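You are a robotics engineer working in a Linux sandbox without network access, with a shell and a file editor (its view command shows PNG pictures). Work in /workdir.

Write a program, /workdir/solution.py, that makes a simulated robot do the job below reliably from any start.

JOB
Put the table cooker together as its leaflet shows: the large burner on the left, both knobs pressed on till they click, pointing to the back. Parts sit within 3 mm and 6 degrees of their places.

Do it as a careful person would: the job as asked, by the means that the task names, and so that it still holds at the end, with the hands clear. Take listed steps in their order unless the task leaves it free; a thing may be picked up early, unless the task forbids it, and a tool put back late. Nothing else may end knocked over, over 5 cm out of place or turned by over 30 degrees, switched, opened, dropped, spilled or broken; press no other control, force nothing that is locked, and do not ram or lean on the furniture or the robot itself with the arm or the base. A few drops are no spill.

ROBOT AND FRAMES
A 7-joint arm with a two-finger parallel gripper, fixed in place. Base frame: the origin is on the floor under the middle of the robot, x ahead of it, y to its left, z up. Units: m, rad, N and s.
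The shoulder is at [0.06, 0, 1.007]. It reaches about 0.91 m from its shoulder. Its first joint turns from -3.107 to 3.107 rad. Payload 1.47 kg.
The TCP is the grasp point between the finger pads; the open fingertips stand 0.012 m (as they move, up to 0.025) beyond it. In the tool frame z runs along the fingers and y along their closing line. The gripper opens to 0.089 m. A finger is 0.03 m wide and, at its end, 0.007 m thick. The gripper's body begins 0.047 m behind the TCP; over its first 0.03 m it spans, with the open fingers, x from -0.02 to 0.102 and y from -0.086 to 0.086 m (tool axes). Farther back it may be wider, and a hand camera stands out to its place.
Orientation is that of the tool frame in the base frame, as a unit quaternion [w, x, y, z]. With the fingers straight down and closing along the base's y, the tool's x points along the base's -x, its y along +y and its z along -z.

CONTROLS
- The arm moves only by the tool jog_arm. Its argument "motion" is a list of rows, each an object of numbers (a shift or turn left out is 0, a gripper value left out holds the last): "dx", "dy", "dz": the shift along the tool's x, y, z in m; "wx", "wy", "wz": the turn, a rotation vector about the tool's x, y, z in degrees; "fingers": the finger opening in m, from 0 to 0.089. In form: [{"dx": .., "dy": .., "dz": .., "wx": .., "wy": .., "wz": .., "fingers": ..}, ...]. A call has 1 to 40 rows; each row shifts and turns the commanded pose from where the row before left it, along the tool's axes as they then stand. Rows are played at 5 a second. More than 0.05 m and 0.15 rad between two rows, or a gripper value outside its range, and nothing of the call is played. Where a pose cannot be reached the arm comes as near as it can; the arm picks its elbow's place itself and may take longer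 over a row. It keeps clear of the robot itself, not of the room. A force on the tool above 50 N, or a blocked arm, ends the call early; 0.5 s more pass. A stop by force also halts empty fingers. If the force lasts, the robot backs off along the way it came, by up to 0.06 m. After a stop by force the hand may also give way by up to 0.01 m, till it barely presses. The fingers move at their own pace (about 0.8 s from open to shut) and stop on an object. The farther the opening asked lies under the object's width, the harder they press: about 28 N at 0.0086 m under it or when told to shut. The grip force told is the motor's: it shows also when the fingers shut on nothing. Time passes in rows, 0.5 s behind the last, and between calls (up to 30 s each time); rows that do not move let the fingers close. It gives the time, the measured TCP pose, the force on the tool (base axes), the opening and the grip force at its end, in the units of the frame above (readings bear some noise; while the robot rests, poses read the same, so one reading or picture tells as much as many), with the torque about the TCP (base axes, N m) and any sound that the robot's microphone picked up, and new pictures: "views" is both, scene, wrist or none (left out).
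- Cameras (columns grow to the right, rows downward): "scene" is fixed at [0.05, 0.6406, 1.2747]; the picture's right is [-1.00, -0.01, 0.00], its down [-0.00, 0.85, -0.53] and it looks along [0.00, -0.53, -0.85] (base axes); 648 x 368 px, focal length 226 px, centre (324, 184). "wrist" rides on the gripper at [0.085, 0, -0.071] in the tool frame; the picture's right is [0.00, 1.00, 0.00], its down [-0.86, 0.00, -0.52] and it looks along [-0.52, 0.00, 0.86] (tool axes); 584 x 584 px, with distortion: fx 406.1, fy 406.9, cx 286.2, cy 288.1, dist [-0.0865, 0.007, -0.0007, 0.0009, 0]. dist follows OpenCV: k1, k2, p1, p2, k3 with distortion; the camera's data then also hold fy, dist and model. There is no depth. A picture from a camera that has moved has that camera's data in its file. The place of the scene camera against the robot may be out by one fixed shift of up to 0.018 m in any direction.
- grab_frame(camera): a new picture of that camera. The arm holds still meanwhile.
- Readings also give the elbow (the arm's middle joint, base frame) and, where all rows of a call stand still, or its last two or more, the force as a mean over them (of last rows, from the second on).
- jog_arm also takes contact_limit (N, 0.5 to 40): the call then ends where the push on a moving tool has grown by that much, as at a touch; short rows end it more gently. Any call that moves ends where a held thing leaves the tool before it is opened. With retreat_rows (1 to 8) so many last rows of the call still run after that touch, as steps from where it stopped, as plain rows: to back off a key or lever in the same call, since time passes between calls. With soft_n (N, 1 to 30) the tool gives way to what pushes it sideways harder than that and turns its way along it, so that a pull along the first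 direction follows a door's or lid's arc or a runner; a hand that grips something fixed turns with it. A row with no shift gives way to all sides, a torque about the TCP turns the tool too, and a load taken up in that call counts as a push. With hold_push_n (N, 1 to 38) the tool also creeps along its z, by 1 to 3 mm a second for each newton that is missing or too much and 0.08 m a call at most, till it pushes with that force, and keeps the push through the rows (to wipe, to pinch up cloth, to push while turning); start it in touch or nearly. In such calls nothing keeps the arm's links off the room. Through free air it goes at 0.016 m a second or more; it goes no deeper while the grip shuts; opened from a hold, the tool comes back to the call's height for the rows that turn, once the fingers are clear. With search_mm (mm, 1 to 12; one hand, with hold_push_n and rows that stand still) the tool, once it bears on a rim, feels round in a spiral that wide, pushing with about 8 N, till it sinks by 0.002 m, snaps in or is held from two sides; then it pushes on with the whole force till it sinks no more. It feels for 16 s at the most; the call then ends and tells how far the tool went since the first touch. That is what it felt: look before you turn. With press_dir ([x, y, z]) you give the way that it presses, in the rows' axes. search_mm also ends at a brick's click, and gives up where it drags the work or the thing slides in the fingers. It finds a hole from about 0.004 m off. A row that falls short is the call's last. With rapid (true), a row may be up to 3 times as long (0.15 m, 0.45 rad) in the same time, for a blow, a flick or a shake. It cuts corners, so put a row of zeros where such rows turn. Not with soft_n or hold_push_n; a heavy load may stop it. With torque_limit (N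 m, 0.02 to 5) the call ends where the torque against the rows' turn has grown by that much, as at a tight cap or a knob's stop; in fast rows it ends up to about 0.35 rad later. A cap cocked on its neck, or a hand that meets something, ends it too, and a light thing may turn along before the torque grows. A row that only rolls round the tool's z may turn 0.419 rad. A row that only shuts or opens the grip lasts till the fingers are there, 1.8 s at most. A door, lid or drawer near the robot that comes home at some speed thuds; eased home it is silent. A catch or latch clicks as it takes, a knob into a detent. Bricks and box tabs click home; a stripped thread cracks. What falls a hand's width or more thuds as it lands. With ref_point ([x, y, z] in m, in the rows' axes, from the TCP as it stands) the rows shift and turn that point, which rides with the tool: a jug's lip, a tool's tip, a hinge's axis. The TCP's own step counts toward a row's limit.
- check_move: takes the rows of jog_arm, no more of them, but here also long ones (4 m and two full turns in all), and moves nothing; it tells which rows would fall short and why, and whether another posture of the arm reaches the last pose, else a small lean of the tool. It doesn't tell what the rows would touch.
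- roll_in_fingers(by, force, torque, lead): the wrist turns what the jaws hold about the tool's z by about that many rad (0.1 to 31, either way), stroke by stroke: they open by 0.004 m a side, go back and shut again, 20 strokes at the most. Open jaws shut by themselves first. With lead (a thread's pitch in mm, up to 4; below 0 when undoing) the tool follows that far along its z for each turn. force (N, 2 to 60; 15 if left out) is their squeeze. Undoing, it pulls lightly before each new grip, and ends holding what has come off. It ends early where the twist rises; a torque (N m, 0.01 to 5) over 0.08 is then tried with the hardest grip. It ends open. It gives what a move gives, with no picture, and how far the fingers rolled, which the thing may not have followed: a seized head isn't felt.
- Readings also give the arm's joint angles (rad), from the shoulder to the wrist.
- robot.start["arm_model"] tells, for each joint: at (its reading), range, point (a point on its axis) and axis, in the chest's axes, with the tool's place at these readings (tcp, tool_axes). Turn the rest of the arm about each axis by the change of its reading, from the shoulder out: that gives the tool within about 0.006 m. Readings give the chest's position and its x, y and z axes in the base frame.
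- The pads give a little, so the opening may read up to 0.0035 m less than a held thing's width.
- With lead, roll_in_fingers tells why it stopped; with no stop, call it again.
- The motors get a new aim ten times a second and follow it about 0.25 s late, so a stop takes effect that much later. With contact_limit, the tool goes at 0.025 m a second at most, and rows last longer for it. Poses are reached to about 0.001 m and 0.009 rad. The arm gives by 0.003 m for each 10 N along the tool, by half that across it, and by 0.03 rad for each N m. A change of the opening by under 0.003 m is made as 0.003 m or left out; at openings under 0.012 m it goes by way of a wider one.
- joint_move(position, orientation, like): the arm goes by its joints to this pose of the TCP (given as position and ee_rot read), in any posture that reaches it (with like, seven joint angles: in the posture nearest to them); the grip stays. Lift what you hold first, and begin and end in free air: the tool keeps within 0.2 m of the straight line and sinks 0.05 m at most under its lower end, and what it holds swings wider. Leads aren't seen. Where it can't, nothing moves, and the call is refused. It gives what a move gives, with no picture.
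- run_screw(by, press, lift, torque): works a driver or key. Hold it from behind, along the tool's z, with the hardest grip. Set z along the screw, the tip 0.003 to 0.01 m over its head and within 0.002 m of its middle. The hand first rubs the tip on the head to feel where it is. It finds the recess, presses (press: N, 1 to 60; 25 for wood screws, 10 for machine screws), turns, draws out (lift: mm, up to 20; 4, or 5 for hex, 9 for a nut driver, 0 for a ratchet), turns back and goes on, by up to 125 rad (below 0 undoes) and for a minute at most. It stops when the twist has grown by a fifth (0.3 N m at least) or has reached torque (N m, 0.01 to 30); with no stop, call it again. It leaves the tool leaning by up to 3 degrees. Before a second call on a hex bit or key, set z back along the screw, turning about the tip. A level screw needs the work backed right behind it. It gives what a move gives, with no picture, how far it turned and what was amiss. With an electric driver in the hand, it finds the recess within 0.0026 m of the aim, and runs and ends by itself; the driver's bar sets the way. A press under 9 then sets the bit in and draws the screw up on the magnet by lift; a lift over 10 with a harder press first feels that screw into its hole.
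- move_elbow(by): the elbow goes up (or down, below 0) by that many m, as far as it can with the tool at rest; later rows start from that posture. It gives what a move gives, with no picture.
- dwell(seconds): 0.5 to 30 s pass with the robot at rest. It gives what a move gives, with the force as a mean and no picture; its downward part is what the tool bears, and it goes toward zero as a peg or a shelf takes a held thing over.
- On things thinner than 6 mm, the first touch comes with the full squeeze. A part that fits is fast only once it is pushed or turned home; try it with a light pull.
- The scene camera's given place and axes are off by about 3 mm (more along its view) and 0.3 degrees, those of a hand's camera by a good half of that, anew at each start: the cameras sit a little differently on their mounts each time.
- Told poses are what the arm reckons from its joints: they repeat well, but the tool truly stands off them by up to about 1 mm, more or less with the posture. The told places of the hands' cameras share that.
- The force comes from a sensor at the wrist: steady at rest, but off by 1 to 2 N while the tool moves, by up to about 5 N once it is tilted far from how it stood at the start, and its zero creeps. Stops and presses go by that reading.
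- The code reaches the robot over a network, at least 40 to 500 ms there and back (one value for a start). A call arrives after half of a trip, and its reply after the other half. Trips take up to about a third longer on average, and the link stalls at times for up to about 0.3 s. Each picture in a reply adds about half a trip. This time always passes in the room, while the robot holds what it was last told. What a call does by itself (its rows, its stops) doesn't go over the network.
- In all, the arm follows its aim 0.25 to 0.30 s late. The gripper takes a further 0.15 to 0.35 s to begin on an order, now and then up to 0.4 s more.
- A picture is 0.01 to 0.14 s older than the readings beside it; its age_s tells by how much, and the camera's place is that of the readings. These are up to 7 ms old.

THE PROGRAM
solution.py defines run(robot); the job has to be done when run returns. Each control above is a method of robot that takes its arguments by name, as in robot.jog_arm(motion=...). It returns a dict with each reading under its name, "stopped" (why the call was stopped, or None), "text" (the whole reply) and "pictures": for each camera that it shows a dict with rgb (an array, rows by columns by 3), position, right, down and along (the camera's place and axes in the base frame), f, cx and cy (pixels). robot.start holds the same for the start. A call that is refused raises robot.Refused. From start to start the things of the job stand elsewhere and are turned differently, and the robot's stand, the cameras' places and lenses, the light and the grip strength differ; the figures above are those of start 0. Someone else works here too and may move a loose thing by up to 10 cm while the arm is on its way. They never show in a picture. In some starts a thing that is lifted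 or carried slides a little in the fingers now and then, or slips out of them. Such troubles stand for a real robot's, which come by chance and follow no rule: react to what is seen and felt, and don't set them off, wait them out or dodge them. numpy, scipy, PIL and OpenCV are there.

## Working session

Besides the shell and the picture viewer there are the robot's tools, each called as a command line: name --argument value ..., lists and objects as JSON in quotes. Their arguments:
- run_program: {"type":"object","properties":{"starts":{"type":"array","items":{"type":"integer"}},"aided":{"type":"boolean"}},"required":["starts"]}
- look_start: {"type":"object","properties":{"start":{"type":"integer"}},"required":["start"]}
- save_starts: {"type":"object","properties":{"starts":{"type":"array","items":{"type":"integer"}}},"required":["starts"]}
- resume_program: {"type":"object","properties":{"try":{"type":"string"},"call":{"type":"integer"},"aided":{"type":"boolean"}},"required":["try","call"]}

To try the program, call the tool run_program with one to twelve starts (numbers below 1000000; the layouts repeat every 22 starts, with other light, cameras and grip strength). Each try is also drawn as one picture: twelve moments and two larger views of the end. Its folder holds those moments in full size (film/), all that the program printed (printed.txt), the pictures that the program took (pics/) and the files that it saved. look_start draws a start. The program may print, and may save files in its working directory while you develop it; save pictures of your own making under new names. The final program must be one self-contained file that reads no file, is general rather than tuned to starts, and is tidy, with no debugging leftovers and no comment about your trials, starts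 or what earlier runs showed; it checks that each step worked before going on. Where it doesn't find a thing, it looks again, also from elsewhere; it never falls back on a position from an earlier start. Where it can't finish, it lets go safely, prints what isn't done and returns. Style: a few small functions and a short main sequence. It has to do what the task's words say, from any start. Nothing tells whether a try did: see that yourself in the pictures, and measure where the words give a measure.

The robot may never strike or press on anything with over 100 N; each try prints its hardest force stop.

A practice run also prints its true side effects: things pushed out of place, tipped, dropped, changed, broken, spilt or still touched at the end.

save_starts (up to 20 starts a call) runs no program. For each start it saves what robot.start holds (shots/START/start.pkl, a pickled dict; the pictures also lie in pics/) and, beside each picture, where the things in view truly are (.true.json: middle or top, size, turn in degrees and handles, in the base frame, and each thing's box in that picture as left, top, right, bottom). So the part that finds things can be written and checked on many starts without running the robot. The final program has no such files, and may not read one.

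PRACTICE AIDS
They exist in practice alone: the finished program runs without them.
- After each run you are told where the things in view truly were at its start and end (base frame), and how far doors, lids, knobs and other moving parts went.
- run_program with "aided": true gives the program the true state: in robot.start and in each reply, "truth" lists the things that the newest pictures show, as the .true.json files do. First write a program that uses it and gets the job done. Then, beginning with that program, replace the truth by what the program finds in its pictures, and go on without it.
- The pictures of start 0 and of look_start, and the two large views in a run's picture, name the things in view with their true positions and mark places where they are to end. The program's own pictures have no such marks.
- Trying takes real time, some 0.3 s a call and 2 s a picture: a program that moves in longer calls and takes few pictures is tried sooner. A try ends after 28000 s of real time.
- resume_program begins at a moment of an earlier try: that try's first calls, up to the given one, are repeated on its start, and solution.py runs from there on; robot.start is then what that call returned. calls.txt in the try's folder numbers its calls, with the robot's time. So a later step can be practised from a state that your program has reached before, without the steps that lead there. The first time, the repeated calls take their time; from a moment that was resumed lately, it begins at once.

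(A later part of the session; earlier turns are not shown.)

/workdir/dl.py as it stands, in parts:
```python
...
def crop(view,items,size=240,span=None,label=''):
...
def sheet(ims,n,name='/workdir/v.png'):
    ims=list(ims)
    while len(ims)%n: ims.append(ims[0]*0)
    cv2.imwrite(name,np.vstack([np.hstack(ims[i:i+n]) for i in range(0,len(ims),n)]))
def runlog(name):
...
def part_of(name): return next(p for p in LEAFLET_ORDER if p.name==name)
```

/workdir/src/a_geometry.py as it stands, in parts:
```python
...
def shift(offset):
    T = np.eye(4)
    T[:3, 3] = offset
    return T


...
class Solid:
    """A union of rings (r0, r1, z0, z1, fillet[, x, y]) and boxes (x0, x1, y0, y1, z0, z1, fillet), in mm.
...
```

run_program --starts '[242,243,245,246,248,252,254,257,260,262]' --aided true

```text
start 242: the program ran to its end; ended at 1408 s after 635 calls; force stops 0; side effects: none; picture: runs/015_start242/film.png
truly, at the start (base frame, m): drip dish middle [0.155, 0.685, 0.758], turned 86.0 degrees; large burner base middle [0.326, 0.633, 0.773], turned 131.0 degrees; large flame ring middle [0.58, 0.128, 0.757], turned -50.0 degrees; large burner cap middle [0.523, 0.205, 0.758], turned -50.0 degrees; pan support middle [0.389, 0.781, 0.775], turned 126.0 degrees; knob bezel middle [0.356, 0.408, 0.756], turned -50.0 degrees; drip dish middle [0.706, 0.0, 0.758], turned 90.0 degrees; small burner base middle [0.685, 0.149, 0.773], turned 77.0 degrees; small flame ring middle [0.219, 0.518, 0.757], turned 61.0 degrees; small burner cap middle [0.307, 0.467, 0.758], turned -50.0 degrees; pan support middle [0.82, 0.232, 0.781], turned -36.0 degrees; knob bezel middle [0.474, 0.264, 0.756], turned -50.0 degrees; gas knob middle [0.395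, 0.361, 0.765], turned -85.0 degrees; gas knob middle [0.435, 0.311, 0.765], turned -15.0 degrees; table cooker body middle [0.558, 0.454, 0.793], turned -50.0 degrees; cooker parts board middle [0.512, 0.415, 0.746], turned -50.0 degrees
truly, at the end (base frame, m): drip dish middle [0.505, 0.536, 0.824], turned 75.0 degrees; large burner base middle [0.505, 0.536, 0.84], turned 61.0 degrees; large flame ring middle [0.506, 0.536, 0.849], turned -47.0 degrees; large burner cap middle [0.505, 0.536, 0.86], turned 20.0 degrees; pan support middle [0.505, 0.537, 0.847], turned 130.0 degrees; knob bezel middle [0.465, 0.43, 0.822], turned 82.0 degrees; drip dish middle [0.63, 0.387, 0.824], turned 55.0 degrees; small burner base middle [0.724, 0.166, 0.774], turned 24.0 degrees; small flame ring middle [0.219, 0.518, 0.757], turned 61.0 degrees; small burner cap middle [0.307, 0.467, 0.758], turned -50.0 degrees; pan support middle [0.879, 0.295, 0.776], turned -159.0 degrees; knob bezel middle [0.517, 0.368, 0.822], turned -31.0 degrees; gas knob middle [0.465, 0.429, 0.839], turned -51.0 degrees; gas knob middle [0.516, 0.368, 0.839], turned -50.0 degrees; table cooker body middle [0.558, 0.454, 0.793], turned -50.0 degrees; cooker parts board middle [0.512, 0.416, 0.746], turned -50.0 degrees
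GIVEUP no loose small burner base was found
GIVEUP no loose pan support was found
END seated 10 fails examine examine examine examine examine examine examine examine drags 0 searches 0

start 243: the program ran to its end; ended at 2376 s after 906 calls; force stops 0; side effects: none; picture: runs/015_start243/film.png
truly, at the start (base frame, m): drip dish middle [0.151, 0.576, 0.758], turned 64.0 degrees; large burner base middle [0.289, 0.474, 0.773], turned -51.0 degrees; large flame ring middle [0.544, 0.021, 0.757], turned -149.0 degrees; large burner cap middle [0.519, 0.1, 0.758], turned -54.0 degrees; pan support middle [0.303, 0.665, 0.781], turned 149.0 degrees; knob bezel middle [0.315, 0.352, 0.756], turned -149.0 degrees; drip dish middle [0.694, -0.13, 0.757], turned 173.0 degrees; small burner base middle [0.61, 0.071, 0.773], turned -106.0 degrees; small flame ring middle [0.193, 0.377, 0.752], turned -116.0 degrees; small burner cap middle [0.254, 0.308, 0.754], turned 101.0 degrees; pan support middle [0.821, 0.062, 0.781], turned 62.0 degrees; knob bezel middle [0.453, 0.146, 0.756], turned -51.0 degrees; gas knob middle [0.374, 0.243, 0.765], turned -86.0 degrees; gas knob middle [0.415, 0.193, 0.765], turned -16.0 degrees; table cooker body middle [0.539, 0.335, 0.793], turned -51.0 degrees; cooker parts board middle [0.492, 0.297, 0.746], turned -51.0 degrees
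truly, at the end (base frame, m): drip dish middle [0.488, 0.418, 0.824], turned 11.0 degrees; large burner base middle [0.487, 0.418, 0.84], turned -65.0 degrees; large flame ring middle [0.487, 0.418, 0.849], turned 172.0 degrees; large burner cap middle [0.487, 0.418, 0.86], turned -32.0 degrees; pan support middle [0.487, 0.418, 0.847], turned 130.0 degrees; knob bezel middle [0.446, 0.311, 0.822], turned -116.0 degrees; drip dish middle [0.609, 0.268, 0.824], turned -141.0 degrees; small burner base middle [0.609, 0.267, 0.84], turned 80.0 degrees; small flame ring middle [0.609, 0.267, 0.849], turned 174.0 degrees; pan support middle [0.609, 0.268, 0.847], turned 39.0 degrees; knob bezel middle [0.496, 0.249, 0.822], turned 26.0 degrees; gas knob middle [0.446, 0.311, 0.839], turned -51.0 degrees; gas knob middle [0.496, 0.249, 0.839], turned -51.0 degrees; table cooker body middle [0.539, 0.335, 0.793], turned -51.0 degrees; cooker parts board middle [0.492, 0.297, 0.746], turned -51.0 degrees
GIVEUP no loose small burner cap was found
END seated 13 fails insert insert insert pick insert examine examine examine drags 0 searches 12

start 245: the program ran to its end; ended at 1818 s after 816 calls; force stops 0; side effects: ts lid1 on the floor; picture: runs/015_start245/film.png
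truly, at the start (base frame, m): drip dish middle [0.047, 0.636, 0.758], turned 144.0 degrees; large burner base middle [0.2, 0.549, 0.773], turned -40.0 degrees; large flame ring middle [0.55, 0.142, 0.757], turned -40.0 degrees; large burner cap middle [0.48, 0.207, 0.758], turned -40.0 degrees; pan support middle [0.239, 0.759, 0.781], turned 71.0 degrees; knob bezel middle [0.28, 0.377, 0.756], turned -40.0 degrees; drip dish middle [0.69, 0.115, 0.758], turned 50.0 degrees; small burner base middle [0.605, 0.207, 0.773], turned -40.0 degrees; small flame ring middle [0.132, 0.434, 0.753], turned -152.0 degrees; small burner cap middle [0.185, 0.395, 0.756], turned -121.0 degrees; pan support middle [0.83, 0.262, 0.775], turned 111.0 degrees; knob bezel middle [0.422, 0.257, 0.756], turned -40.0 degrees; gas knob middle [0.326, 0.338, 0.765], turned -75.0 degrees; gas knob middle [0.375, 0.296, 0.765], turned -5.0 degrees
truly, at the end (base frame, m): drip dish middle [0.287, 0.631, 0.758], turned 144.0 degrees; large burner base middle [0.404, 0.53, 0.84], turned 42.0 degrees; large flame ring middle [0.404, 0.531, 0.849], turned 148.0 degrees; large burner cap middle [0.405, 0.53, 0.86], turned -19.0 degrees; pan support middle [0.404, 0.531, 0.847], turned 50.0 degrees; knob bezel middle [0.384, 0.418, 0.822], turned -9.0 degrees; drip dish middle [0.405, 0.531, 0.824], turned 95.0 degrees; small burner base middle [0.553, 0.405, 0.84], turned -56.0 degrees; small flame ring middle [0.552, 0.405, 0.849], turned -142.0 degrees; small burner cap middle [0.349, -0.819, 0.006], turned -118.0 degrees; pan support middle [0.552, 0.405, 0.847], turned 140.0 degrees; knob bezel middle [0.444, 0.366, 0.822], turned 28.0 degrees; gas knob middle [0.384, 0.418, 0.839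], turned -40.0 degrees; gas knob middle [0.445, 0.366, 0.839], turned -41.0 degrees; table cooker body middle [0.471, 0.459, 0.793], turned -40.0 degrees; cooker parts board middle [0.432, 0.413, 0.746], turned -40.0 degrees
GIVEUP no loose drip dish was found
GIVEUP no loose small burner cap was found
END seated 12 fails examine examine examine examine examine examine examine examine drags 0 searches 1

start 246: the program ran to its end; ended at 1447 s after 724 calls; force stops 0; side effects: ts grate1 was dropped, not set down; ts crown0 was dropped, not set down; ts burner1 was dropped, not set down; picture: runs/015_start246/film.png
truly, at the start (base frame, m): drip dish middle [0.206, 0.656, 0.758], turned -119.0 degrees; large burner base middle [0.281, 0.565, 0.773], turned -43.0 degrees; large flame ring middle [0.611, 0.142, 0.757], turned -43.0 degrees; large burner cap middle [0.545, 0.21, 0.758], turned -43.0 degrees; pan support middle [0.283, 0.794, 0.775], turned -138.0 degrees; knob bezel middle [0.319, 0.445, 0.756], turned -134.0 degrees; drip dish middle [0.737, 0.106, 0.758], turned -44.0 degrees; small burner base middle [0.671, 0.237, 0.773], turned 164.0 degrees; small flame ring middle [0.222, 0.523, 0.757], turned -65.0 degrees; small burner cap middle [0.261, 0.403, 0.754], turned -54.0 degrees; pan support middle [0.88, 0.237, 0.781], turned -142.0 degrees; knob bezel middle [0.488, 0.263, 0.756], turned -43.0 degrees; gas knob middle [0.397, 0.348, 0.765], turned -78.0 degrees; gas knob middle [0.444, 0.304, 0.765], turned -8.0 degrees; table cooker body middle [0.546, 0.462, 0.793], turned -43.0 degrees; cooker parts board middle [0.505, 0.417, 0.746], turned -43.0 degrees
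truly, at the end (base frame, m): drip dish middle [0.484, 0.537, 0.824], turned 170.0 degrees; large burner base middle [0.483, 0.537, 0.84], turned -30.0 degrees; large flame ring middle [0.484, 0.537, 0.849], turned 47.0 degrees; large burner cap middle [0.484, 0.536, 0.86], turned 58.0 degrees; pan support middle [0.483, 0.536, 0.847], turned -133.0 degrees; knob bezel middle [0.516, 0.371, 0.822], turned 155.0 degrees; drip dish middle [0.626, 0.405, 0.824], turned -74.0 degrees; small burner base middle [0.625, 0.404, 0.84], turned 164.0 degrees; small flame ring middle [0.625, 0.404, 0.849], turned -137.0 degrees; small burner cap middle [0.625, 0.404, 0.86], turned 142.0 degrees; pan support middle [0.626, 0.404, 0.847], turned -133.0 degrees; knob bezel middle [0.457, 0.425, 0.822], turned -7.0 degrees; gas knob middle [0.458, 0.425, 0.839], turned -43.0 degrees; gas knob middle [0.516, 0.371, 0.839], turned -43.0 degrees; table cooker body middle [0.547, 0.462, 0.793], turned -43.0 degrees; cooker parts board middle [0.505, 0.418, 0.746], turned -43.0 degrees
END seated 14 fails examine examine examine examine drags 1 searches 0

start 248: the program ran to its end; ended at 3116 s after 1301 calls; force stops 0; side effects: ts lid0 was dropped, not set down; ts burner1 was dropped, not set down; ts crown0 was dropped, not set down; picture: runs/015_start248/film.png
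truly, at the start (base frame, m): drip dish middle [0.43, 0.489, 0.758], turned -72.0 degrees; large burner base middle [0.496, 0.346, 0.773], turned -85.0 degrees; large flame ring middle [0.453, -0.189, 0.757], turned -85.0 degrees; large burner cap middle [0.451, -0.094, 0.758], turned -85.0 degrees; pan support middle [0.598, 0.485, 0.781], turned 86.0 degrees; knob bezel middle [0.43, 0.169, 0.756], turned -85.0 degrees; drip dish middle [0.482, -0.364, 0.758], turned 41.0 degrees; small burner base middle [0.529, -0.19, 0.773], turned -26.0 degrees; small flame ring middle [0.413, 0.37, 0.757], turned 145.0 degrees; small burner cap middle [0.445, 0.263, 0.758], turned 46.0 degrees; pan support middle [0.718, -0.32, 0.775], turned -93.0 degrees; knob bezel middle [0.445, -0.017, 0.756], turned -85.0 degrees; gas knob middle [0.435, 0.108, 0.765], turned -120.0 degrees; gas knob middle [0.44, 0.044, 0.765], turned -50.0 degrees; table cooker body middle [0.622, 0.09, 0.793], turned -85.0 degrees; cooker parts board middle [0.562, 0.086, 0.746], turned -85.0 degrees
truly, at the end (base frame, m): drip dish middle [0.627, 0.188, 0.824], turned -117.0 degrees; large burner base middle [0.627, 0.189, 0.84], turned -174.0 degrees; large flame ring middle [0.628, 0.189, 0.849], turned -28.0 degrees; large burner cap middle [0.469, -0.05, 0.758], turned -132.0 degrees; pan support middle [0.626, 0.188, 0.847], turned 94.0 degrees; knob bezel middle [0.532, 0.123, 0.822], turned 87.0 degrees; drip dish middle [0.634, -0.15, 0.758], turned 78.0 degrees; small burner base middle [0.642, -0.005, 0.84], turned -26.0 degrees; small flame ring middle [0.642, -0.005, 0.849], turned 161.0 degrees; small burner cap middle [0.642, -0.005, 0.86], turned 16.0 degrees; pan support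 middle [0.642, -0.005, 0.847], turned -85.0 degrees; knob bezel middle [0.538, 0.044, 0.822], turned -38.0 degrees; gas knob middle [0.532, 0.124, 0.839], turned -85.0 degrees; gas knob middle [0.539, 0.044, 0.839], turned -86.0 degrees; table cooker body middle [0.623, 0.091, 0.793], turned -85.0 degrees; cooker parts board middle [0.562, 0.086, 0.746], turned -85.0 degrees
GIVEUP no loose drip dish was found
GIVEUP the large burner cap would not go into its seat
END seated 12 fails examine examine examine examine examine examine examine examine drags 0 searches 39

start 252: the program ran to its end; ended at 1790 s after 804 calls; force stops 0; side effects: ts bezel1 on the floor; picture: runs/015_start252/film.png
truly, at the start (base frame, m): drip dish middle [0.175, 0.694, 0.757], turned 27.0 degrees; large burner base middle [0.331, 0.573, 0.773], turned -49.0 degrees; large flame ring middle [0.593, 0.092, 0.757], turned 4.0 degrees; large burner cap middle [0.575, 0.201, 0.758], turned 101.0 degrees; pan support middle [0.369, 0.786, 0.775], turned 161.0 degrees; knob bezel middle [0.385, 0.391, 0.756], turned -49.0 degrees; drip dish middle [0.738, -0.025, 0.758], turned -142.0 degrees; small burner base middle [0.7, 0.165, 0.773], turned 171.0 degrees; small flame ring middle [0.282, 0.523, 0.757], turned -115.0 degrees; small burner cap middle [0.334, 0.449, 0.758], turned -49.0 degrees; pan support middle [0.858, 0.237, 0.781], turned 17.0 degrees; knob bezel middle [0.508, 0.252, 0.756], turned -49.0 degrees; gas knob middle [0.425, 0.345, 0.765], turned -84.0 degrees; gas knob middle [0.467, 0.297, 0.765], turned -14.0 degrees
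truly, at the end (base frame, m): drip dish middle [0.424, 0.624, 0.758], turned 3.0 degrees; large burner base middle [0.53, 0.525, 0.84], turned 59.0 degrees; large flame ring middle [0.53, 0.524, 0.849], turned 26.0 degrees; large burner cap middle [0.531, 0.525, 0.86], turned 168.0 degrees; pan support middle [0.53, 0.525, 0.847], turned 132.0 degrees; knob bezel middle [0.494, 0.417, 0.822], turned -79.0 degrees; drip dish middle [0.529, 0.525, 0.824], turned -33.0 degrees; small burner base middle [0.659, 0.379, 0.84], turned 94.0 degrees; small flame ring middle [0.658, 0.38, 0.849], turned -150.0 degrees; small burner cap middle [0.659, 0.38, 0.86], turned -147.0 degrees; pan support middle [0.659, 0.38, 0.847], turned -48.0 degrees; gas knob middle [0.493, 0.416, 0.839], turned -49.0 degrees; gas knob middle [0.546, 0.356, 0.839], turned -49.0 degrees; table cooker body middle [0.586, 0.444, 0.793], turned -49.0 degrees; cooker parts board middle [0.54, 0.404, 0.746], turned -49.0 degrees
GIVEUP no loose drip dish was found
GIVEUP no loose knob bezel was found
END seated 12 fails examine examine examine examine examine examine examine examine drags 0 searches 1

start 254: the program ran to its end; ended at 1767 s after 709 calls; force stops 0; side effects: ts bezel0 on the floor; ts crown0 was dropped, not set down; ts burner1 was dropped, not set down; ts lid1 was dropped, not set down; picture: runs/015_start254/film.png
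truly, at the start (base frame, m): drip dish middle [0.087, 0.684, 0.758], turned 78.0 degrees; large burner base middle [0.232, 0.589, 0.773], turned -46.0 degrees; large flame ring middle [0.584, 0.199, 0.757], turned -137.0 degrees; large burner cap middle [0.465, 0.207, 0.758], turned 127.0 degrees; pan support middle [0.252, 0.748, 0.781], turned 49.0 degrees; knob bezel middle [0.295, 0.41, 0.756], turned -46.0 degrees; drip dish middle [0.711, 0.023, 0.754], turned -95.0 degrees; small burner base middle [0.628, 0.134, 0.773], turned 145.0 degrees; small flame ring middle [0.166, 0.551, 0.757], turned -75.0 degrees; small burner cap middle [0.187, 0.442, 0.753], turned -20.0 degrees; pan support middle [0.751, 0.281, 0.781], turned -19.0 degrees; knob bezel middle [0.425, 0.277, 0.756], turned -46.0 degrees; gas knob middle [0.338, 0.367, 0.765], turned -81.0 degrees; gas knob middle [0.382, 0.321, 0.765], turned -11.0 degrees; cooker parts board middle [0.449, 0.431, 0.746], turned -46.0 degrees; table cooker body middle [0.493, 0.473, 0.793], turned -46.0 degrees
truly, at the end (base frame, m): drip dish middle [0.434, 0.551, 0.824], turned 77.0 degrees; large burner base middle [0.433, 0.551, 0.84], turned -29.0 degrees; large flame ring middle [0.434, 0.551, 0.849], turned -115.0 degrees; large burner cap middle [0.433, 0.551, 0.86], turned 123.0 degrees; pan support middle [0.376, 0.797, 0.776], turned -55.0 degrees; drip dish middle [0.57, 0.412, 0.824], turned -65.0 degrees; small burner base middle [0.569, 0.412, 0.84], turned 82.0 degrees; small flame ring middle [0.569, 0.412, 0.849], turned -110.0 degrees; small burner cap middle [0.568, 0.412, 0.86], turned 54.0 degrees; pan support middle [0.433, 0.551, 0.847], turned 44.0 degrees; knob bezel middle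 [0.402, 0.441, 0.822], turned -67.0 degrees; gas knob middle [0.402, 0.441, 0.839], turned -46.0 degrees; gas knob middle [0.458, 0.384, 0.839], turned -46.0 degrees; table cooker body middle [0.493, 0.473, 0.793], turned -46.0 degrees; cooker parts board middle [0.45, 0.431, 0.746], turned -46.0 degrees
GIVEUP no loose pan support was found
GIVEUP no loose knob bezel was found
END seated 12 fails examine examine examine examine examine examine examine examine drags 0 searches 0

start 257: the program ran to its end; ended at 1534 s after 750 calls; force stops 0; side effects: ts crown0 was dropped, not set down; ts lid0 was dropped, not set down; ts burner1 was dropped, not set down; picture: runs/015_start257/film.png
truly, at the start (base frame, m): drip dish middle [0.138, 0.681, 0.758], turned 28.0 degrees; large burner base middle [0.3, 0.593, 0.773], turned -45.0 degrees; large flame ring middle [0.618, 0.16, 0.757], turned -45.0 degrees; large burner cap middle [0.554, 0.231, 0.758], turned -45.0 degrees; pan support middle [0.286, 0.793, 0.775], turned -132.0 degrees; knob bezel middle [0.367, 0.415, 0.756], turned -45.0 degrees; drip dish middle [0.712, 0.078, 0.758], turned 138.0 degrees; small burner base middle [0.693, 0.228, 0.773], turned 49.0 degrees; small flame ring middle [0.215, 0.532, 0.757], turned 121.0 degrees; small burner cap middle [0.278, 0.438, 0.756], turned 153.0 degrees; pan support middle [0.804, 0.292, 0.781], turned -145.0 degrees; knob bezel middle [0.499, 0.285, 0.756], turned -45.0 degrees; gas knob middle [0.41, 0.372, 0.765], turned -80.0 degrees; gas knob middle [0.456, 0.327, 0.765], turned -10.0 degrees
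truly, at the end (base frame, m): drip dish middle [0.399, 0.618, 0.794], turned 22.0 degrees; large burner base middle [0.502, 0.558, 0.84], turned -29.0 degrees; large flame ring middle [0.503, 0.558, 0.849], turned -58.0 degrees; large burner cap middle [0.502, 0.558, 0.86], turned -19.0 degrees; pan support middle [0.503, 0.559, 0.847], turned -134.0 degrees; knob bezel middle [0.474, 0.448, 0.822], turned -81.0 degrees; drip dish middle [0.503, 0.559, 0.824], turned -117.0 degrees; small burner base middle [0.64, 0.423, 0.84], turned 139.0 degrees; small flame ring middle [0.641, 0.423, 0.849], turned 100.0 degrees; small burner cap middle [0.641, 0.423, 0.86], turned 87.0 degrees; pan support middle [0.641, 0.423, 0.847], turned -134.0 degrees; knob bezel middle [0.531, 0.391, 0.822], turned -8.0 degrees; gas knob middle [0.473, 0.448, 0.839], turned -45.0 degrees; gas knob middle [0.53, 0.392, 0.839], turned -45.0 degrees; table cooker body middle [0.563, 0.482, 0.793], turned -45.0 degrees; cooker parts board middle [0.521, 0.439, 0.746], turned -45.0 degrees
GIVEUP no loose drip dish was found
END seated 13 fails examine examine examine examine examine examine examine examine drags 0 searches 0

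start 260: the program ran to its end; ended at 1663 s after 744 calls; force stops 0; side effects: ts grate1 was dropped, not set down; ts grate0 was dropped, not set down; ts lid1 was dropped, not set down; picture: runs/015_start260/film.png
truly, at the start (base frame, m): drip dish middle [0.146, 0.598, 0.758], turned 78.0 degrees; large burner base middle [0.29, 0.551, 0.773], turned 64.0 degrees; large flame ring middle [0.628, 0.117, 0.757], turned -16.0 degrees; large burner cap middle [0.562, 0.204, 0.758], turned -46.0 degrees; pan support middle [0.321, 0.8, 0.775], turned 33.0 degrees; knob bezel middle [0.38, 0.394, 0.756], turned -46.0 degrees; drip dish middle [0.73, 0.063, 0.758], turned -46.0 degrees; small burner base middle [0.829, 0.03, 0.761], turned 116.0 degrees; small flame ring middle [0.221, 0.687, 0.757], turned 38.0 degrees; small burner cap middle [0.329, 0.428, 0.758], turned -32.0 degrees; pan support middle [0.874, 0.192, 0.781], turned 130.0 degrees; knob bezel middle [0.509, 0.259, 0.756], turned -46.0 degrees; gas knob middle [0.422, 0.35, 0.765], turned -81.0 degrees; gas knob middle [0.467, 0.304, 0.765], turned -11.0 degrees; table cooker body middle [0.579, 0.455, 0.793], turned -46.0 degrees; cooker parts board middle [0.535, 0.413, 0.746], turned -46.0 degrees
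truly, at the end (base frame, m): drip dish middle [0.411, 0.59, 0.793], turned 41.0 degrees; large burner base middle [0.521, 0.533, 0.84], turned 65.0 degrees; large flame ring middle [0.521, 0.533, 0.849], turned 59.0 degrees; large burner cap middle [0.52, 0.533, 0.86], turned -63.0 degrees; pan support middle [0.521, 0.534, 0.847], turned 43.0 degrees; knob bezel middle [0.153, -0.078, 0.05], turned 178.0 degrees; drip dish middle [0.521, 0.533, 0.824], turned 59.0 degrees; small burner base middle [0.655, 0.393, 0.84], turned 137.0 degrees; small flame ring middle [0.654, 0.393, 0.849], turned -6.0 degrees; small burner cap middle [0.654, 0.393, 0.86], turned 176.0 degrees; pan support middle [0.654, 0.393, 0.847], turned 133.0 degrees; knob bezel middle [0.488, 0.424, 0.822], turned -38.0 degrees; gas knob middle [0.488, 0.424, 0.839], turned -46.0 degrees; gas knob middle [0.543, 0.366, 0.839], turned -46.0 degrees; table cooker body middle [0.579, 0.455, 0.793], turned -46.0 degrees; cooker parts board middle [0.535, 0.413, 0.746], turned -46.0 degrees
GIVEUP no loose drip dish was found
GIVEUP no loose knob bezel was found
END seated 12 fails examine examine examine examine examine examine examine examine drags 0 searches 2

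start 262: the program ran to its end; ended at 3198 s after 1270 calls; force stops 1, the hardest at 50 N; side effects: none; picture: runs/015_start262/film.png
truly, at the start (base frame, m): drip dish middle [0.213, 0.554, 0.758], turned 3.0 degrees; large burner base middle [0.392, 0.488, 0.773], turned -51.0 degrees; large flame ring middle [0.668, 0.003, 0.757], turned -42.0 degrees; large burner cap middle [0.623, 0.085, 0.758], turned 127.0 degrees; pan support middle [0.333, 0.668, 0.775], turned -51.0 degrees; knob bezel middle [0.438, 0.304, 0.756], turned -51.0 degrees; drip dish middle [0.766, -0.151, 0.755], turned -70.0 degrees; small burner base middle [0.726, 0.076, 0.773], turned -51.0 degrees; small flame ring middle [0.3, 0.391, 0.753], turned 108.0 degrees; small burner cap middle [0.506, 0.535, 0.758], turned 115.0 degrees; pan support middle [0.891, 0.177, 0.775], turned 136.0 degrees; knob bezel middle [0.555, 0.159, 0.756], turned -51.0 degrees; gas knob middle [0.477, 0.256, 0.765], turned -86.0 degrees; gas knob middle [0.517, 0.207, 0.765], turned -16.0 degrees; table cooker body middle [0.641, 0.348, 0.793], turned -51.0 degrees; cooker parts board middle [0.594, 0.31, 0.746], turned -51.0 degrees
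truly, at the end (base frame, m): drip dish middle [0.589, 0.431, 0.824], turned -13.0 degrees; large burner base middle [0.589, 0.43, 0.84], turned -136.0 degrees; large flame ring middle [0.588, 0.431, 0.849], turned -65.0 degrees; large burner cap middle [0.589, 0.43, 0.86], turned 141.0 degrees; pan support middle [0.429, 0.682, 0.781], turned 112.0 degrees; knob bezel middle [0.548, 0.324, 0.822], turned -79.0 degrees; drip dish middle [0.712, 0.281, 0.824], turned 21.0 degrees; small burner base middle [0.712, 0.28, 0.84], turned -94.0 degrees; small flame ring middle [0.713, 0.281, 0.849], turned 45.0 degrees; small burner cap middle [0.508, 0.545, 0.758], turned -38.0 degrees; pan support middle [0.59, 0.432, 0.847], turned -141.0 degrees; knob bezel middle [0.6, 0.261, 0.822], turned 2.0 degrees; gas knob middle [0.599, 0.262, 0.839], turned -51.0 degrees; gas knob middle [0.549, 0.324, 0.839], turned -51.0 degrees; table cooker body middle [0.642, 0.348, 0.793], turned -51.0 degrees; cooker parts board middle [0.594, 0.31, 0.746], turned -51.0 degrees
GIVEUP the small burner cap would not go into its seat
GIVEUP no loose pan support was found
END seated 12 fails examine examine examine examine insert insert insert insert drags 2 searches 39
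```

```bash
cd /workdir; cat > gu.py <<'E'
import glob,re,sys
for f in sorted(glob.glob(f'/workdir/runs/{sys.argv[1]}*/trace.txt')):
    blk=[]
    for l in open(f):
        blk.append(l.rstrip())
        if 'DONE' in l or 'GIVEUP' in l:
            nf=sum('FAIL' in b for b in blk)
            if 'GIVEUP' in l or nf>2 or any('DRAG' in b for b in blk):
                land=[b for b in blk if 'LANDED' in b]; i=blk.index(land[0]) if land else 0
                print(f.split('/')[-2][9:],re.sub(r'array|[()]|\s{2,}',' ',land[0]) if land else '', '=>',l.strip()[:50],'fails',nf,'drags',sum('DRAG' in b for b in blk))
                rec=[(float(re.search(r'score ([\d.]+)',b).group(1)),b) for b in blk[i:] if 'recognise' in b]
                if 'no loose' in l and rec: print('      best',re.sub(r'\s{2,}',' ',max(rec)[1]))
            blk=[]
E
python gu.py 015; grep -h LANDED runs/015*/trace.txt | grep -E "\), 1[5-8][0-9]\)" | cut -c1-130
```

```text
242  331 LANDED small burner base from [195. -39. 77.] [   [326., -66., -44.] , 90 ] => 592 GIVEUP no loose small burner base was found fails 15 drags 0
      best  420 recognise small burner base [312.4 -63.6 -35.5] T121 score 0.43 pics [199, 201] | err [ 0.9 -3.4 -2. ] tilt 121/90
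242  863 LANDED pan support from [185. 30. 100.] [   [326., 135., -42.] , 172 ] => 1034 GIVEUP no loose pan support was found fails 5 drags 0
      best  940 recognise pan support [-98. 0.3 -0.1] T0 score 0.66 pics [416, 418] | err [ 0.2 -0.5 -0. ] tilt 0/0
243  828 LANDED small burner cap from [-159. -249. 69.] [   [-125., -278., -72.] , 180 ] => 1714 GIVEUP no loose small burner cap was found fails 20 drags 0
      best  1264 recognise small burner cap [-123.3 -277.6 -77.6] T2 score 0.89 pics [499, 501] | err [-0.6 0.5 0.4] tilt 2/180
245  209 LANDED drip dish from [-192. -13. 41.] [   [-206., -19., -22.] , 67 ] => 471 GIVEUP no loose drip dish was found fails 15 drags 0
      best  471 recognise drip dish [-96.3 0.7 0.4] T1 score 0.76 pics [185, 187] | err [-0.4 0.7 1. ] tilt 1/0
245  954 LANDED small burner cap from [-177. -244. 54.] [   [ 732., -1066., -813.] , 180 ] => 1205 GIVEUP no loose small burner cap was found fails 16 drags 0
      best  1112 recognise small burner cap [ -34.3 -202.7 -66.2] T0 score 0.40 pics [492, 494] | err [ -28.3 1154.3 751.7] tilt 0/180
246  1082 LANDED knob bezel from [-126. -181. 76.] [   [-126., -178., -62.] , 0 ] => 1122 DONE knob bezel #573 q3 -0.02 fails 4 drags 1
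248  167 LANDED drip dish from [185. -20. 36.] [   [209., -28., -24.] , 63 ] => 446 GIVEUP no loose drip dish was found fails 16 drags 0
      best  370 recognise drip dish [-96.4 0.3 0.1] T0 score 0.71 pics [149, 151] | err [ 0.3 -1. 0.9] tilt 0/0
248  626 LANDED small burner base from [202. -61. 77.] [   [ 374., -161., -46.] , 125 ] => 798 DONE small burner base #342 q3 0.28 fails 4 drags 0
248  996 LANDED large burner cap from [ 128. -140. 59.] [   [ 126., -182., -57.] , 170 ] => 2477 GIVEUP the large burner cap would not go into fails 13 drags 0
252  => 420 GIVEUP no loose drip dish was found fails 16 drags 0
      best  236 recognise drip dish [-97.7 -0.3 0.4] T1 score 0.76 pics [99, 101] | err [0.2 0.6 1.3] tilt 1/0
252  600 LANDED small burner base from [224. -65. 76.] [   [ 365., -107., -45.] , 53 ] => 723 DONE small burner base #300 q3 -0.12 fails 4 drags 0
252  1338 LANDED knob bezel from [ 52. -117. 75.] [   [-40., -99., 4.] , 0 ] => 1576 GIVEUP no loose knob bezel was found fails 16 drags 0
      best  1545 recognise knob bezel [-40.1 -99.1 -0.1] T0 score 0.65 pics [687, 689] | err [0.3 0. 0.2] tilt 0/0
254  => 1097 GIVEUP no loose pan support was found fails 2 drags 0
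      best  1097 recognise pan support [-313.2 132.9 -77.9] T0 score 0.07 pics [462, 464] | err [ 0.8 0.8 -6.9] tilt 0/172
254  => 1502 GIVEUP no loose knob bezel was found fails 16 drags 0
      best  1253 recognise knob bezel [46.6 15.7 9.7] T44 score 0.59 pics [520, 522] | err [143.9 15.2 8.8] tilt 44/0
257  => 418 GIVEUP no loose drip dish was found fails 16 drags 0
      best  418 recognise drip dish [-95.8 0.9 0.1] T0 score 0.68 pics [161, 163] | err [ 0.4 -0.1 1.1] tilt 0/0
260  => 442 GIVEUP no loose drip dish was found fails 16 drags 0
      best  403 recognise drip dish [-96.8 0.3 0.2] T0 score 0.72 pics [147, 149] | err [-0.4 -0.2 1. ] tilt 0/0
260  => 1439 GIVEUP no loose knob bezel was found fails 16 drags 0
      best  1379 recognise knob bezel [-60.2 53.4 9.2] T27 score 0.42 pics [609, 611]
262  326 LANDED small burner base from [ 265. -117. 60.] [   [ 257., -167., -46.] , 125 ] => 541 DONE small burner base #261 q3 0.45 fails 4 drags 0
262  809 LANDED small burner cap from [-158. 14. 62.] [   [-246., 14., -60.] , 180 ] => 2341 GIVEUP the small burner cap would not go into fails 13 drags 0
262  => 2601 GIVEUP no loose pan support was found fails 4 drags 0
      best  2509 recognise pan support [-96.8 1.2 -0.1] T0 score 0.64 pics [1060, 1062] | err [-0.6 0.8 -0.2] tilt 0/0
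262  3106 LANDED gas knob from [ -22. -149. 67.] [   [-39., -99., 21.] , 0 ] => 3196 DONE gas knob #1314 q3 0.61 fails 4 drags 2
  863 LANDED pan support from [185.  30. 100.] [(array([326., 135., -42.]), 172)]
 1082 LANDED knob bezel from [-40. -99.  76.] [(array([-121., -188.,  -62.]), 180)]
 1161 LANDED knob bezel from [  64. -139.   76.] [(array([-41., -99.,   4.]), 180)]
  548 LANDED large flame ring from [ 191. -140.   62.] [(array([ 227., -186.,  -61.]), 180)]
  828 LANDED small burner cap from [-159. -249.   69.] [(array([-125., -278.,  -72.]), 180)]
  721 LANDED large flame ring from [ 191. -126.   61.] [(array([ 252., -149.,  -61.]), 180)]
  954 LANDED small burner cap from [-177. -244.   54.] [(array([  732., -1066.,  -813.]), 180)]
  399 LANDED large flame ring from [ 195. -132.   61.] [(array([ 225., -157.,  -61.]), 180)]
  996 LANDED large burner cap from [ 128. -140.   59.] [(array([ 126., -182.,  -57.]), 170)]
  908 LANDED pan support from [-192.   16.   87.] [(array([-313.,  132.,  -42.]), 172)]
  671 LANDED large flame ring from [ 196. -134.   60.] [(array([ 214., -157.,  -62.]), 180)]
  809 LANDED small burner cap from [-158.   14.   62.] [(array([-246.,   14.,  -60.]), 180)]
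 2380 LANDED pan support from [-194.    5.   87.] [(array([-392.,   35.,  -37.]), 180)]
```

```bash
cd /workdir; export OMP_NUM_THREADS=1 OPENBLAS_NUM_THREADS=1; cat > t24.py <<'E'
from dl import *
import sys
ims={}
for f in sorted(glob.glob('runs/015*/log.pkl')):
    L=runlog(f.split('/')[1])
    for r in L['fits']:
        if r['stack']==['recognise'] and r['share']>.5 and r['name'][-3:] in('ing','cap','zel'):
            v=L['views'][r['n'][1]]; t=min((t for t in v.truth if t['name']==r['name']),key=lambda t:norm(t['centre']-r['pose'][:3,3]),default=None)
            if t and norm(t['centre']-r['pose'][:3,3])<.012: ims.setdefault((r['name'][-3:],t['tilt']>90),{})[f]=crop(v,[(Solid([(0,.6,0,1,.1)]),r['pose']@shift(.004*Z))],220,span=part_of(r['name']).face[1]*2.5,label='%s %d %.2f'%(f[14:17],t['tilt'],r['share']))
rows=[]
for k in('ing','cap','zel'):
    for u in (False,True):
        l=list(ims.get((k,u),{}).values())[:4]; rows+=l+[l[0]*0]*(4-len(l))
sheet(rows,8)
E
python t24.py
```

```text
(no output)
```

View /workdir/v.png

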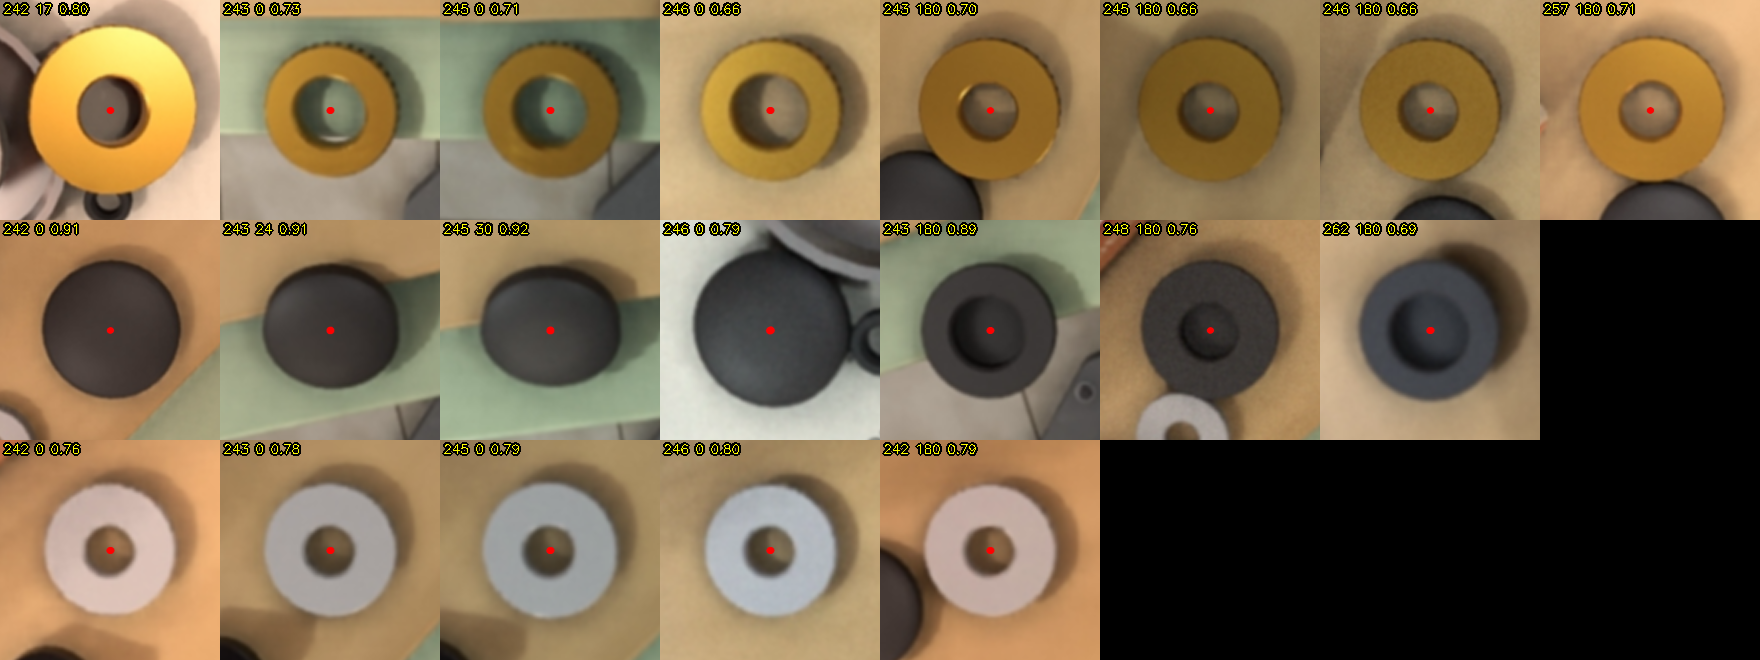

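```bash
cd /workdir; cat > gu2.py <<'E'
import glob,re,sys,collections
n=collections.Counter()
for f in sorted(glob.glob('/workdir/runs/01[35]*/trace.txt')):
    d=None
    for l in open(f):
        if 'DROP' in l: d=l
        if ('DONE' in l or 'GIVEUP' in l) and d:
            leg=re.search(r'leg (\d)',d).group(1); n[leg,'GIVEUP' in l]+=1
            if 'GIVEUP' in l: print(f.split('/')[-2],re.sub(r'\s+',' ',d))
            d=None
print(sorted(n.items()))
E
python gu2.py; grep -B14 -A8 DRAG runs/015_start246/trace.txt | cut -c1-170;  grep -B4 -A3 DRAG runs/015_start262/trace.txt | cut -c1-170; grep -h "stopped: [^N]" runs/015*/trace.txt | grep -v "left the tool" | cut -c1-250
```

```text
013_start14  641 DROP large flame ring leg 0 [ 250.3 -197.2 38.8] T0 
013_start14  2688 DROP gas knob leg 0 [ -31.3 -197.6 44.5] T0 
013_start14  3300 DROP gas knob leg 1 [ 40. -121.8 71.5] T1 
013_start6  296 DROP small burner base leg 0 [ 271.4 -126.6 54.6] T1 
013_start6  957 DROP knob bezel leg 1 [ -55.5 -122.5 72.5] T0 
013_start7  1022 DROP knob bezel leg 1 [ 52.4 -99. 71.6] T0 
015_start242  327 DROP small burner base leg 1 [194.8 -39.5 56.1] T0 
015_start242  859 DROP pan support leg 1 [184.6 29.1 71.5] T1 
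015_start243  823 DROP small burner cap leg 0 [-159.1 -247.8 65.2] T23 
015_start245  206 DROP drip dish leg 1 [-191.1 -13.3 34.2] T5 
015_start245  950 DROP small burner cap leg 0 [-177.2 -242.5 50.6] T30 
015_start248  163 DROP drip dish leg 1 [185.5 -20.4 29.2] T0 
015_start248  992 DROP large burner cap leg 1 [ 128.2 -139.7 55.4] T0 
015_start252  1334 DROP knob bezel leg 1 [ 51.6 -116.8 71.2] T0 
015_start262  805 DROP small burner cap leg 1 [-157.4 14.3 57.9] T2 
[(('0', False), 72), (('0', True), 5), (('1', False), 88), (('1', True), 10), (('2', False), 11)]
  998   recognise knob bezel [-616.6  -89.2  -78.1] T0 score 0.17 pics [511, 513] | err [-320.6  377.7  -12. ] tilt 0/0
  998   FAIL examine -> None #513
 1007   recognise knob bezel [-427.8 -202.6  -66.1] T0 score 0.05 pics [515, 517] | err [-259.6  166.     0.1] tilt 0/0
 1007   recognise knob bezel [-124.  -148.3  -65.5] T0 score 0.34 pics [515, 517] | err [-0.2 -1.1  0.7] tilt 0/0
 1007   recognise knob bezel [-201.5 -196.6  -66.1] T0 score 0.04 pics [515, 517] | err [-89.8  16.3   0.1] tilt 0/0
 1007   recognise knob bezel [-242.2 -231.7  -66.1] T0 score 0.10 pics [515, 517] | err [-143.5   18.4    0.1] tilt 0/0
 1007   recognise knob bezel [-428.7 -217.8  -66.1] T0 score 0.08 pics [515, 517] | err [-270.6  155.5    0.1] tilt 0/0
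 1007   FAIL examine -> None #517
 1027 survey 16 leads #525
 1038   recognise knob bezel [-124.8 -148.5  -65.1] T0 score 0.77 pics [527, 529] | err [-0.9 -0.7  1.1] tilt 0/0
 1038   plan: none
 1042   plan: none
 1050    approach#533 drag miss [ 0.2 -0.2 -3.5] [0.  0.2 0.1] stopped
 1052    press#534 5 {} [-125.6 -186.   -32.3] T172 F [1.7 1.  4.7] False 
 1052   DRAG knob bezel [-124.8 -148.5  -65.1] T0 -> [-126.  -183.5  -66. ] T0
 1062   recognise knob bezel [-126.5 -180.8  -66.1] T0 score 0.79 pics [537, 539] | err [-1.2 -0.2  0.1] tilt 0/0
 1062   plan: pitch 0 w 42 | pick lean 0 roll 1 spare 217 crowd 0.0 | put [ 40. -99.   0.] T0 lean 0 roll 7 spare 130
 1068    fit pick knob bezel pic 541 d [ 0.  -0.3  0.1 -0.   0.1 -0. ] share 0.68 | err [-0.9 -0.3  0.2] tilt 0/0
 1072    approach#544 pick miss [ 0.1 -0.2 -0.4] [-0.2  0.  -0.1] 
 1074    grip#545 gap 41.6 N 28.2 F [ 0.4 -0.1  0.4]
 1077    JOG#547 ['install', 'sweep'] stopped: None F [0.4 0.1 0.2] gap 53.7 ['heard: thud']
 1078 DROP knob bezel leg 0 [-125.9 -181.2   72.1] T0
 1081    grip#550 gap 0.0 N 19.3 F [0.6 0.2 0.4]
 3028   plan: none
 3038   plan: none
 3047    approach#1250 drag miss [ 1.2  1.  -2.7] [-0.2 -0.1 -0.2] stopped
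 3049    press#1251 5 {} [ -36.  -168.   -16.5] T172 F [-0.5  1.4  0. ] True 
 3049   DRAG gas knob [ -20.8 -148.1  -66.1] T0 -> [ -42.9 -175.3  -66. ] T0
 3060   recognise gas knob [ -36.5 -167.1  -66.1] T0 score 0.07 pics [1254, 1256] | err [-23.2  -0.2   0.1] tilt 0/0
 3060   recognise gas knob [-39.1 -98.6   7.9] T0 score 0.62 pics [1254, 1256] | err [0.5 0.2 0.1] tilt 0/0
 3060   recognise gas knob [ -22.5 -149.2  -66.1] T0 score 0.73 pics [1254, 1256] | err [-0.6  0.2  0.1] tilt 0/0
--
 3118   plan: none
 3127   plan: none
 3136    approach#1281 drag miss [ 0.5 -0.6 -2.7] [-0.3  0.  -0. ] stopped
 3138    press#1282 5 {} [ -36.9 -182.1  -17.8] T172 F [-0.4  1.8  1. ] True 
 3138   DRAG gas knob [ -22.2 -145.9  -66.1] T0 -> [ -36.4 -177.9  -66. ] T0
 3148   recognise gas knob [ -24.9 -152.7  -65.9] T1 score 0.73 pics [1285, 1287] | err [ 0.3 -0.3  0.4] tilt 1/0
 3148   plan: pitch 28 w 12 | pick lean 28 roll 38 spare 285 crowd 0.0 | put [ 40. -99.   8.] T0 lean 28 roll -13 spare 242
 3158    fit pick gas knob pic 1289 d [-0.2  0.3  0.   0.1 -0.1 -0.8] share 0.70 | err [ 0.6 -0.1  0.4] tilt 1/0
```

```bash
cd /workdir; export OMP_NUM_THREADS=1 OPENBLAS_NUM_THREADS=1; tail -16 runs/015_start262/trace.txt | cut -c1-170; grep -n -i -E "force|50" runs/015_start262/calls.txt | grep -i stop | head; cat > t25.py <<'E'
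from dl import *
import sys
ims=[]
for s in (245,248,252,257,260):
    L=runlog(f'015_start{s}'); C=L['cooker']
    tr=[l for l in open(f'runs/015_start{s}/trace.txt')]; i=next(k for k,l in enumerate(tr) if 'GIVEUP' in l); j=max(k for k in range(i) if 'DROP' in tr[k])
    print(s,tr[j].strip(),tr[j+2].strip()[-50:])
    import re; n=eval(re.search(r'pics (\[.*?\])',tr[j+3]).group(1))
    for k in n: ims.append(cv2.resize(L['views'][k].rgb.clip(0,255).astype(np.uint8)[...,::-1],(360,360)))
sheet(ims[::2]+ims[1::2],5)
E
python t25.py
```

```text
 3148   recognise gas knob [ -24.9 -152.7  -65.9] T1 score 0.73 pics [1285, 1287] | err [ 0.3 -0.3  0.4] tilt 1/0
 3148   plan: pitch 28 w 12 | pick lean 28 roll 38 spare 285 crowd 0.0 | put [ 40. -99.   8.] T0 lean 28 roll -13 spare 242
 3158    fit pick gas knob pic 1289 d [-0.2  0.3  0.   0.1 -0.1 -0.8] share 0.70 | err [ 0.6 -0.1  0.4] tilt 1/0
 3163    approach#1292 pick miss [ 0.2  0.  -0.7] [-0.3  0.2 -0. ] 
 3164    grip#1293 gap 12.2 N 28.3 F [ 0.8  2.4 -1. ]
 3172    in_hand pic 1298 d [-0.   0.3  0.  -0.1 -0.1 -0. ] share 0.80 | err [-0.2  0.8  0.4] tilt 0/1
 3172    fit line_up sockets pic 1298 d [ 0.7  0.8  0.  -0.  -0.   0. ] share 0.81 
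 3178    approach#1301 insert miss [0.4 0.1 1.9] [-0.3  0.2  0. ] stopped
 3180    press#1302 10 {} [  40.7 -113.    48.3] T151 F [-4.2 -0.3 10.7] False 
 3182    press#1304 17 {} [  40.6 -113.1   48.1] T151 F [-7.4 -2.  16.8] False 
 3185    press#1306 24 {} [  40.3 -113.5   47.9] T151 F [-9.7 -4.  24.7] False 
 3188    JOG#1308 ['click_on', 'press'] stopped: None F [-8.8 -4.  30.6] gap 12.2 ['heard: snap']
 3188    press#1308 31 {} [  40.3 -113.8   46.6] T150 F [-8.8 -4.  30.6] True 
 3191    press#1310 2 {} [  40.3 -113.6   46.6] T150 F [6.7 4.  0.3] True 
 3196    fit sits gas knob pic 1314 d [ 0.7  0.8  0.2  0.5 -0.1 -0.1] share 0.65 | err [-0.1  0.3  0.4] tilt 0/0
 3196 DONE gas knob #1314 q3 0.61
245 206 DROP drip dish leg 1 [-191.1  -13.3   34.2] T5   -13.   41.] [(array([-206.,  -19.,  -22.]), 67)]
248 163 DROP drip dish leg 1 [185.5 -20.4  29.2] T0 [185. -20.  36.] [(array([209., -28., -24.]), 63)]
252 94 DROP drip dish leg 1 [-199.5  -20.4   32. ] T4   -20.   39.] [(array([-206.,  -27.,  -21.]), 67)]
257 92 DROP drip dish leg 1 [-188.6  -22.5   30.3] T0   -22.   37.] [(array([-203.,  -29.,  -20.]), 72)]
260 96 DROP drip dish leg 1 [-150.7  -21.6   29.5] T0   -22.   36.] [(array([-213.,  -39.,  -25.]), 58)]
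```

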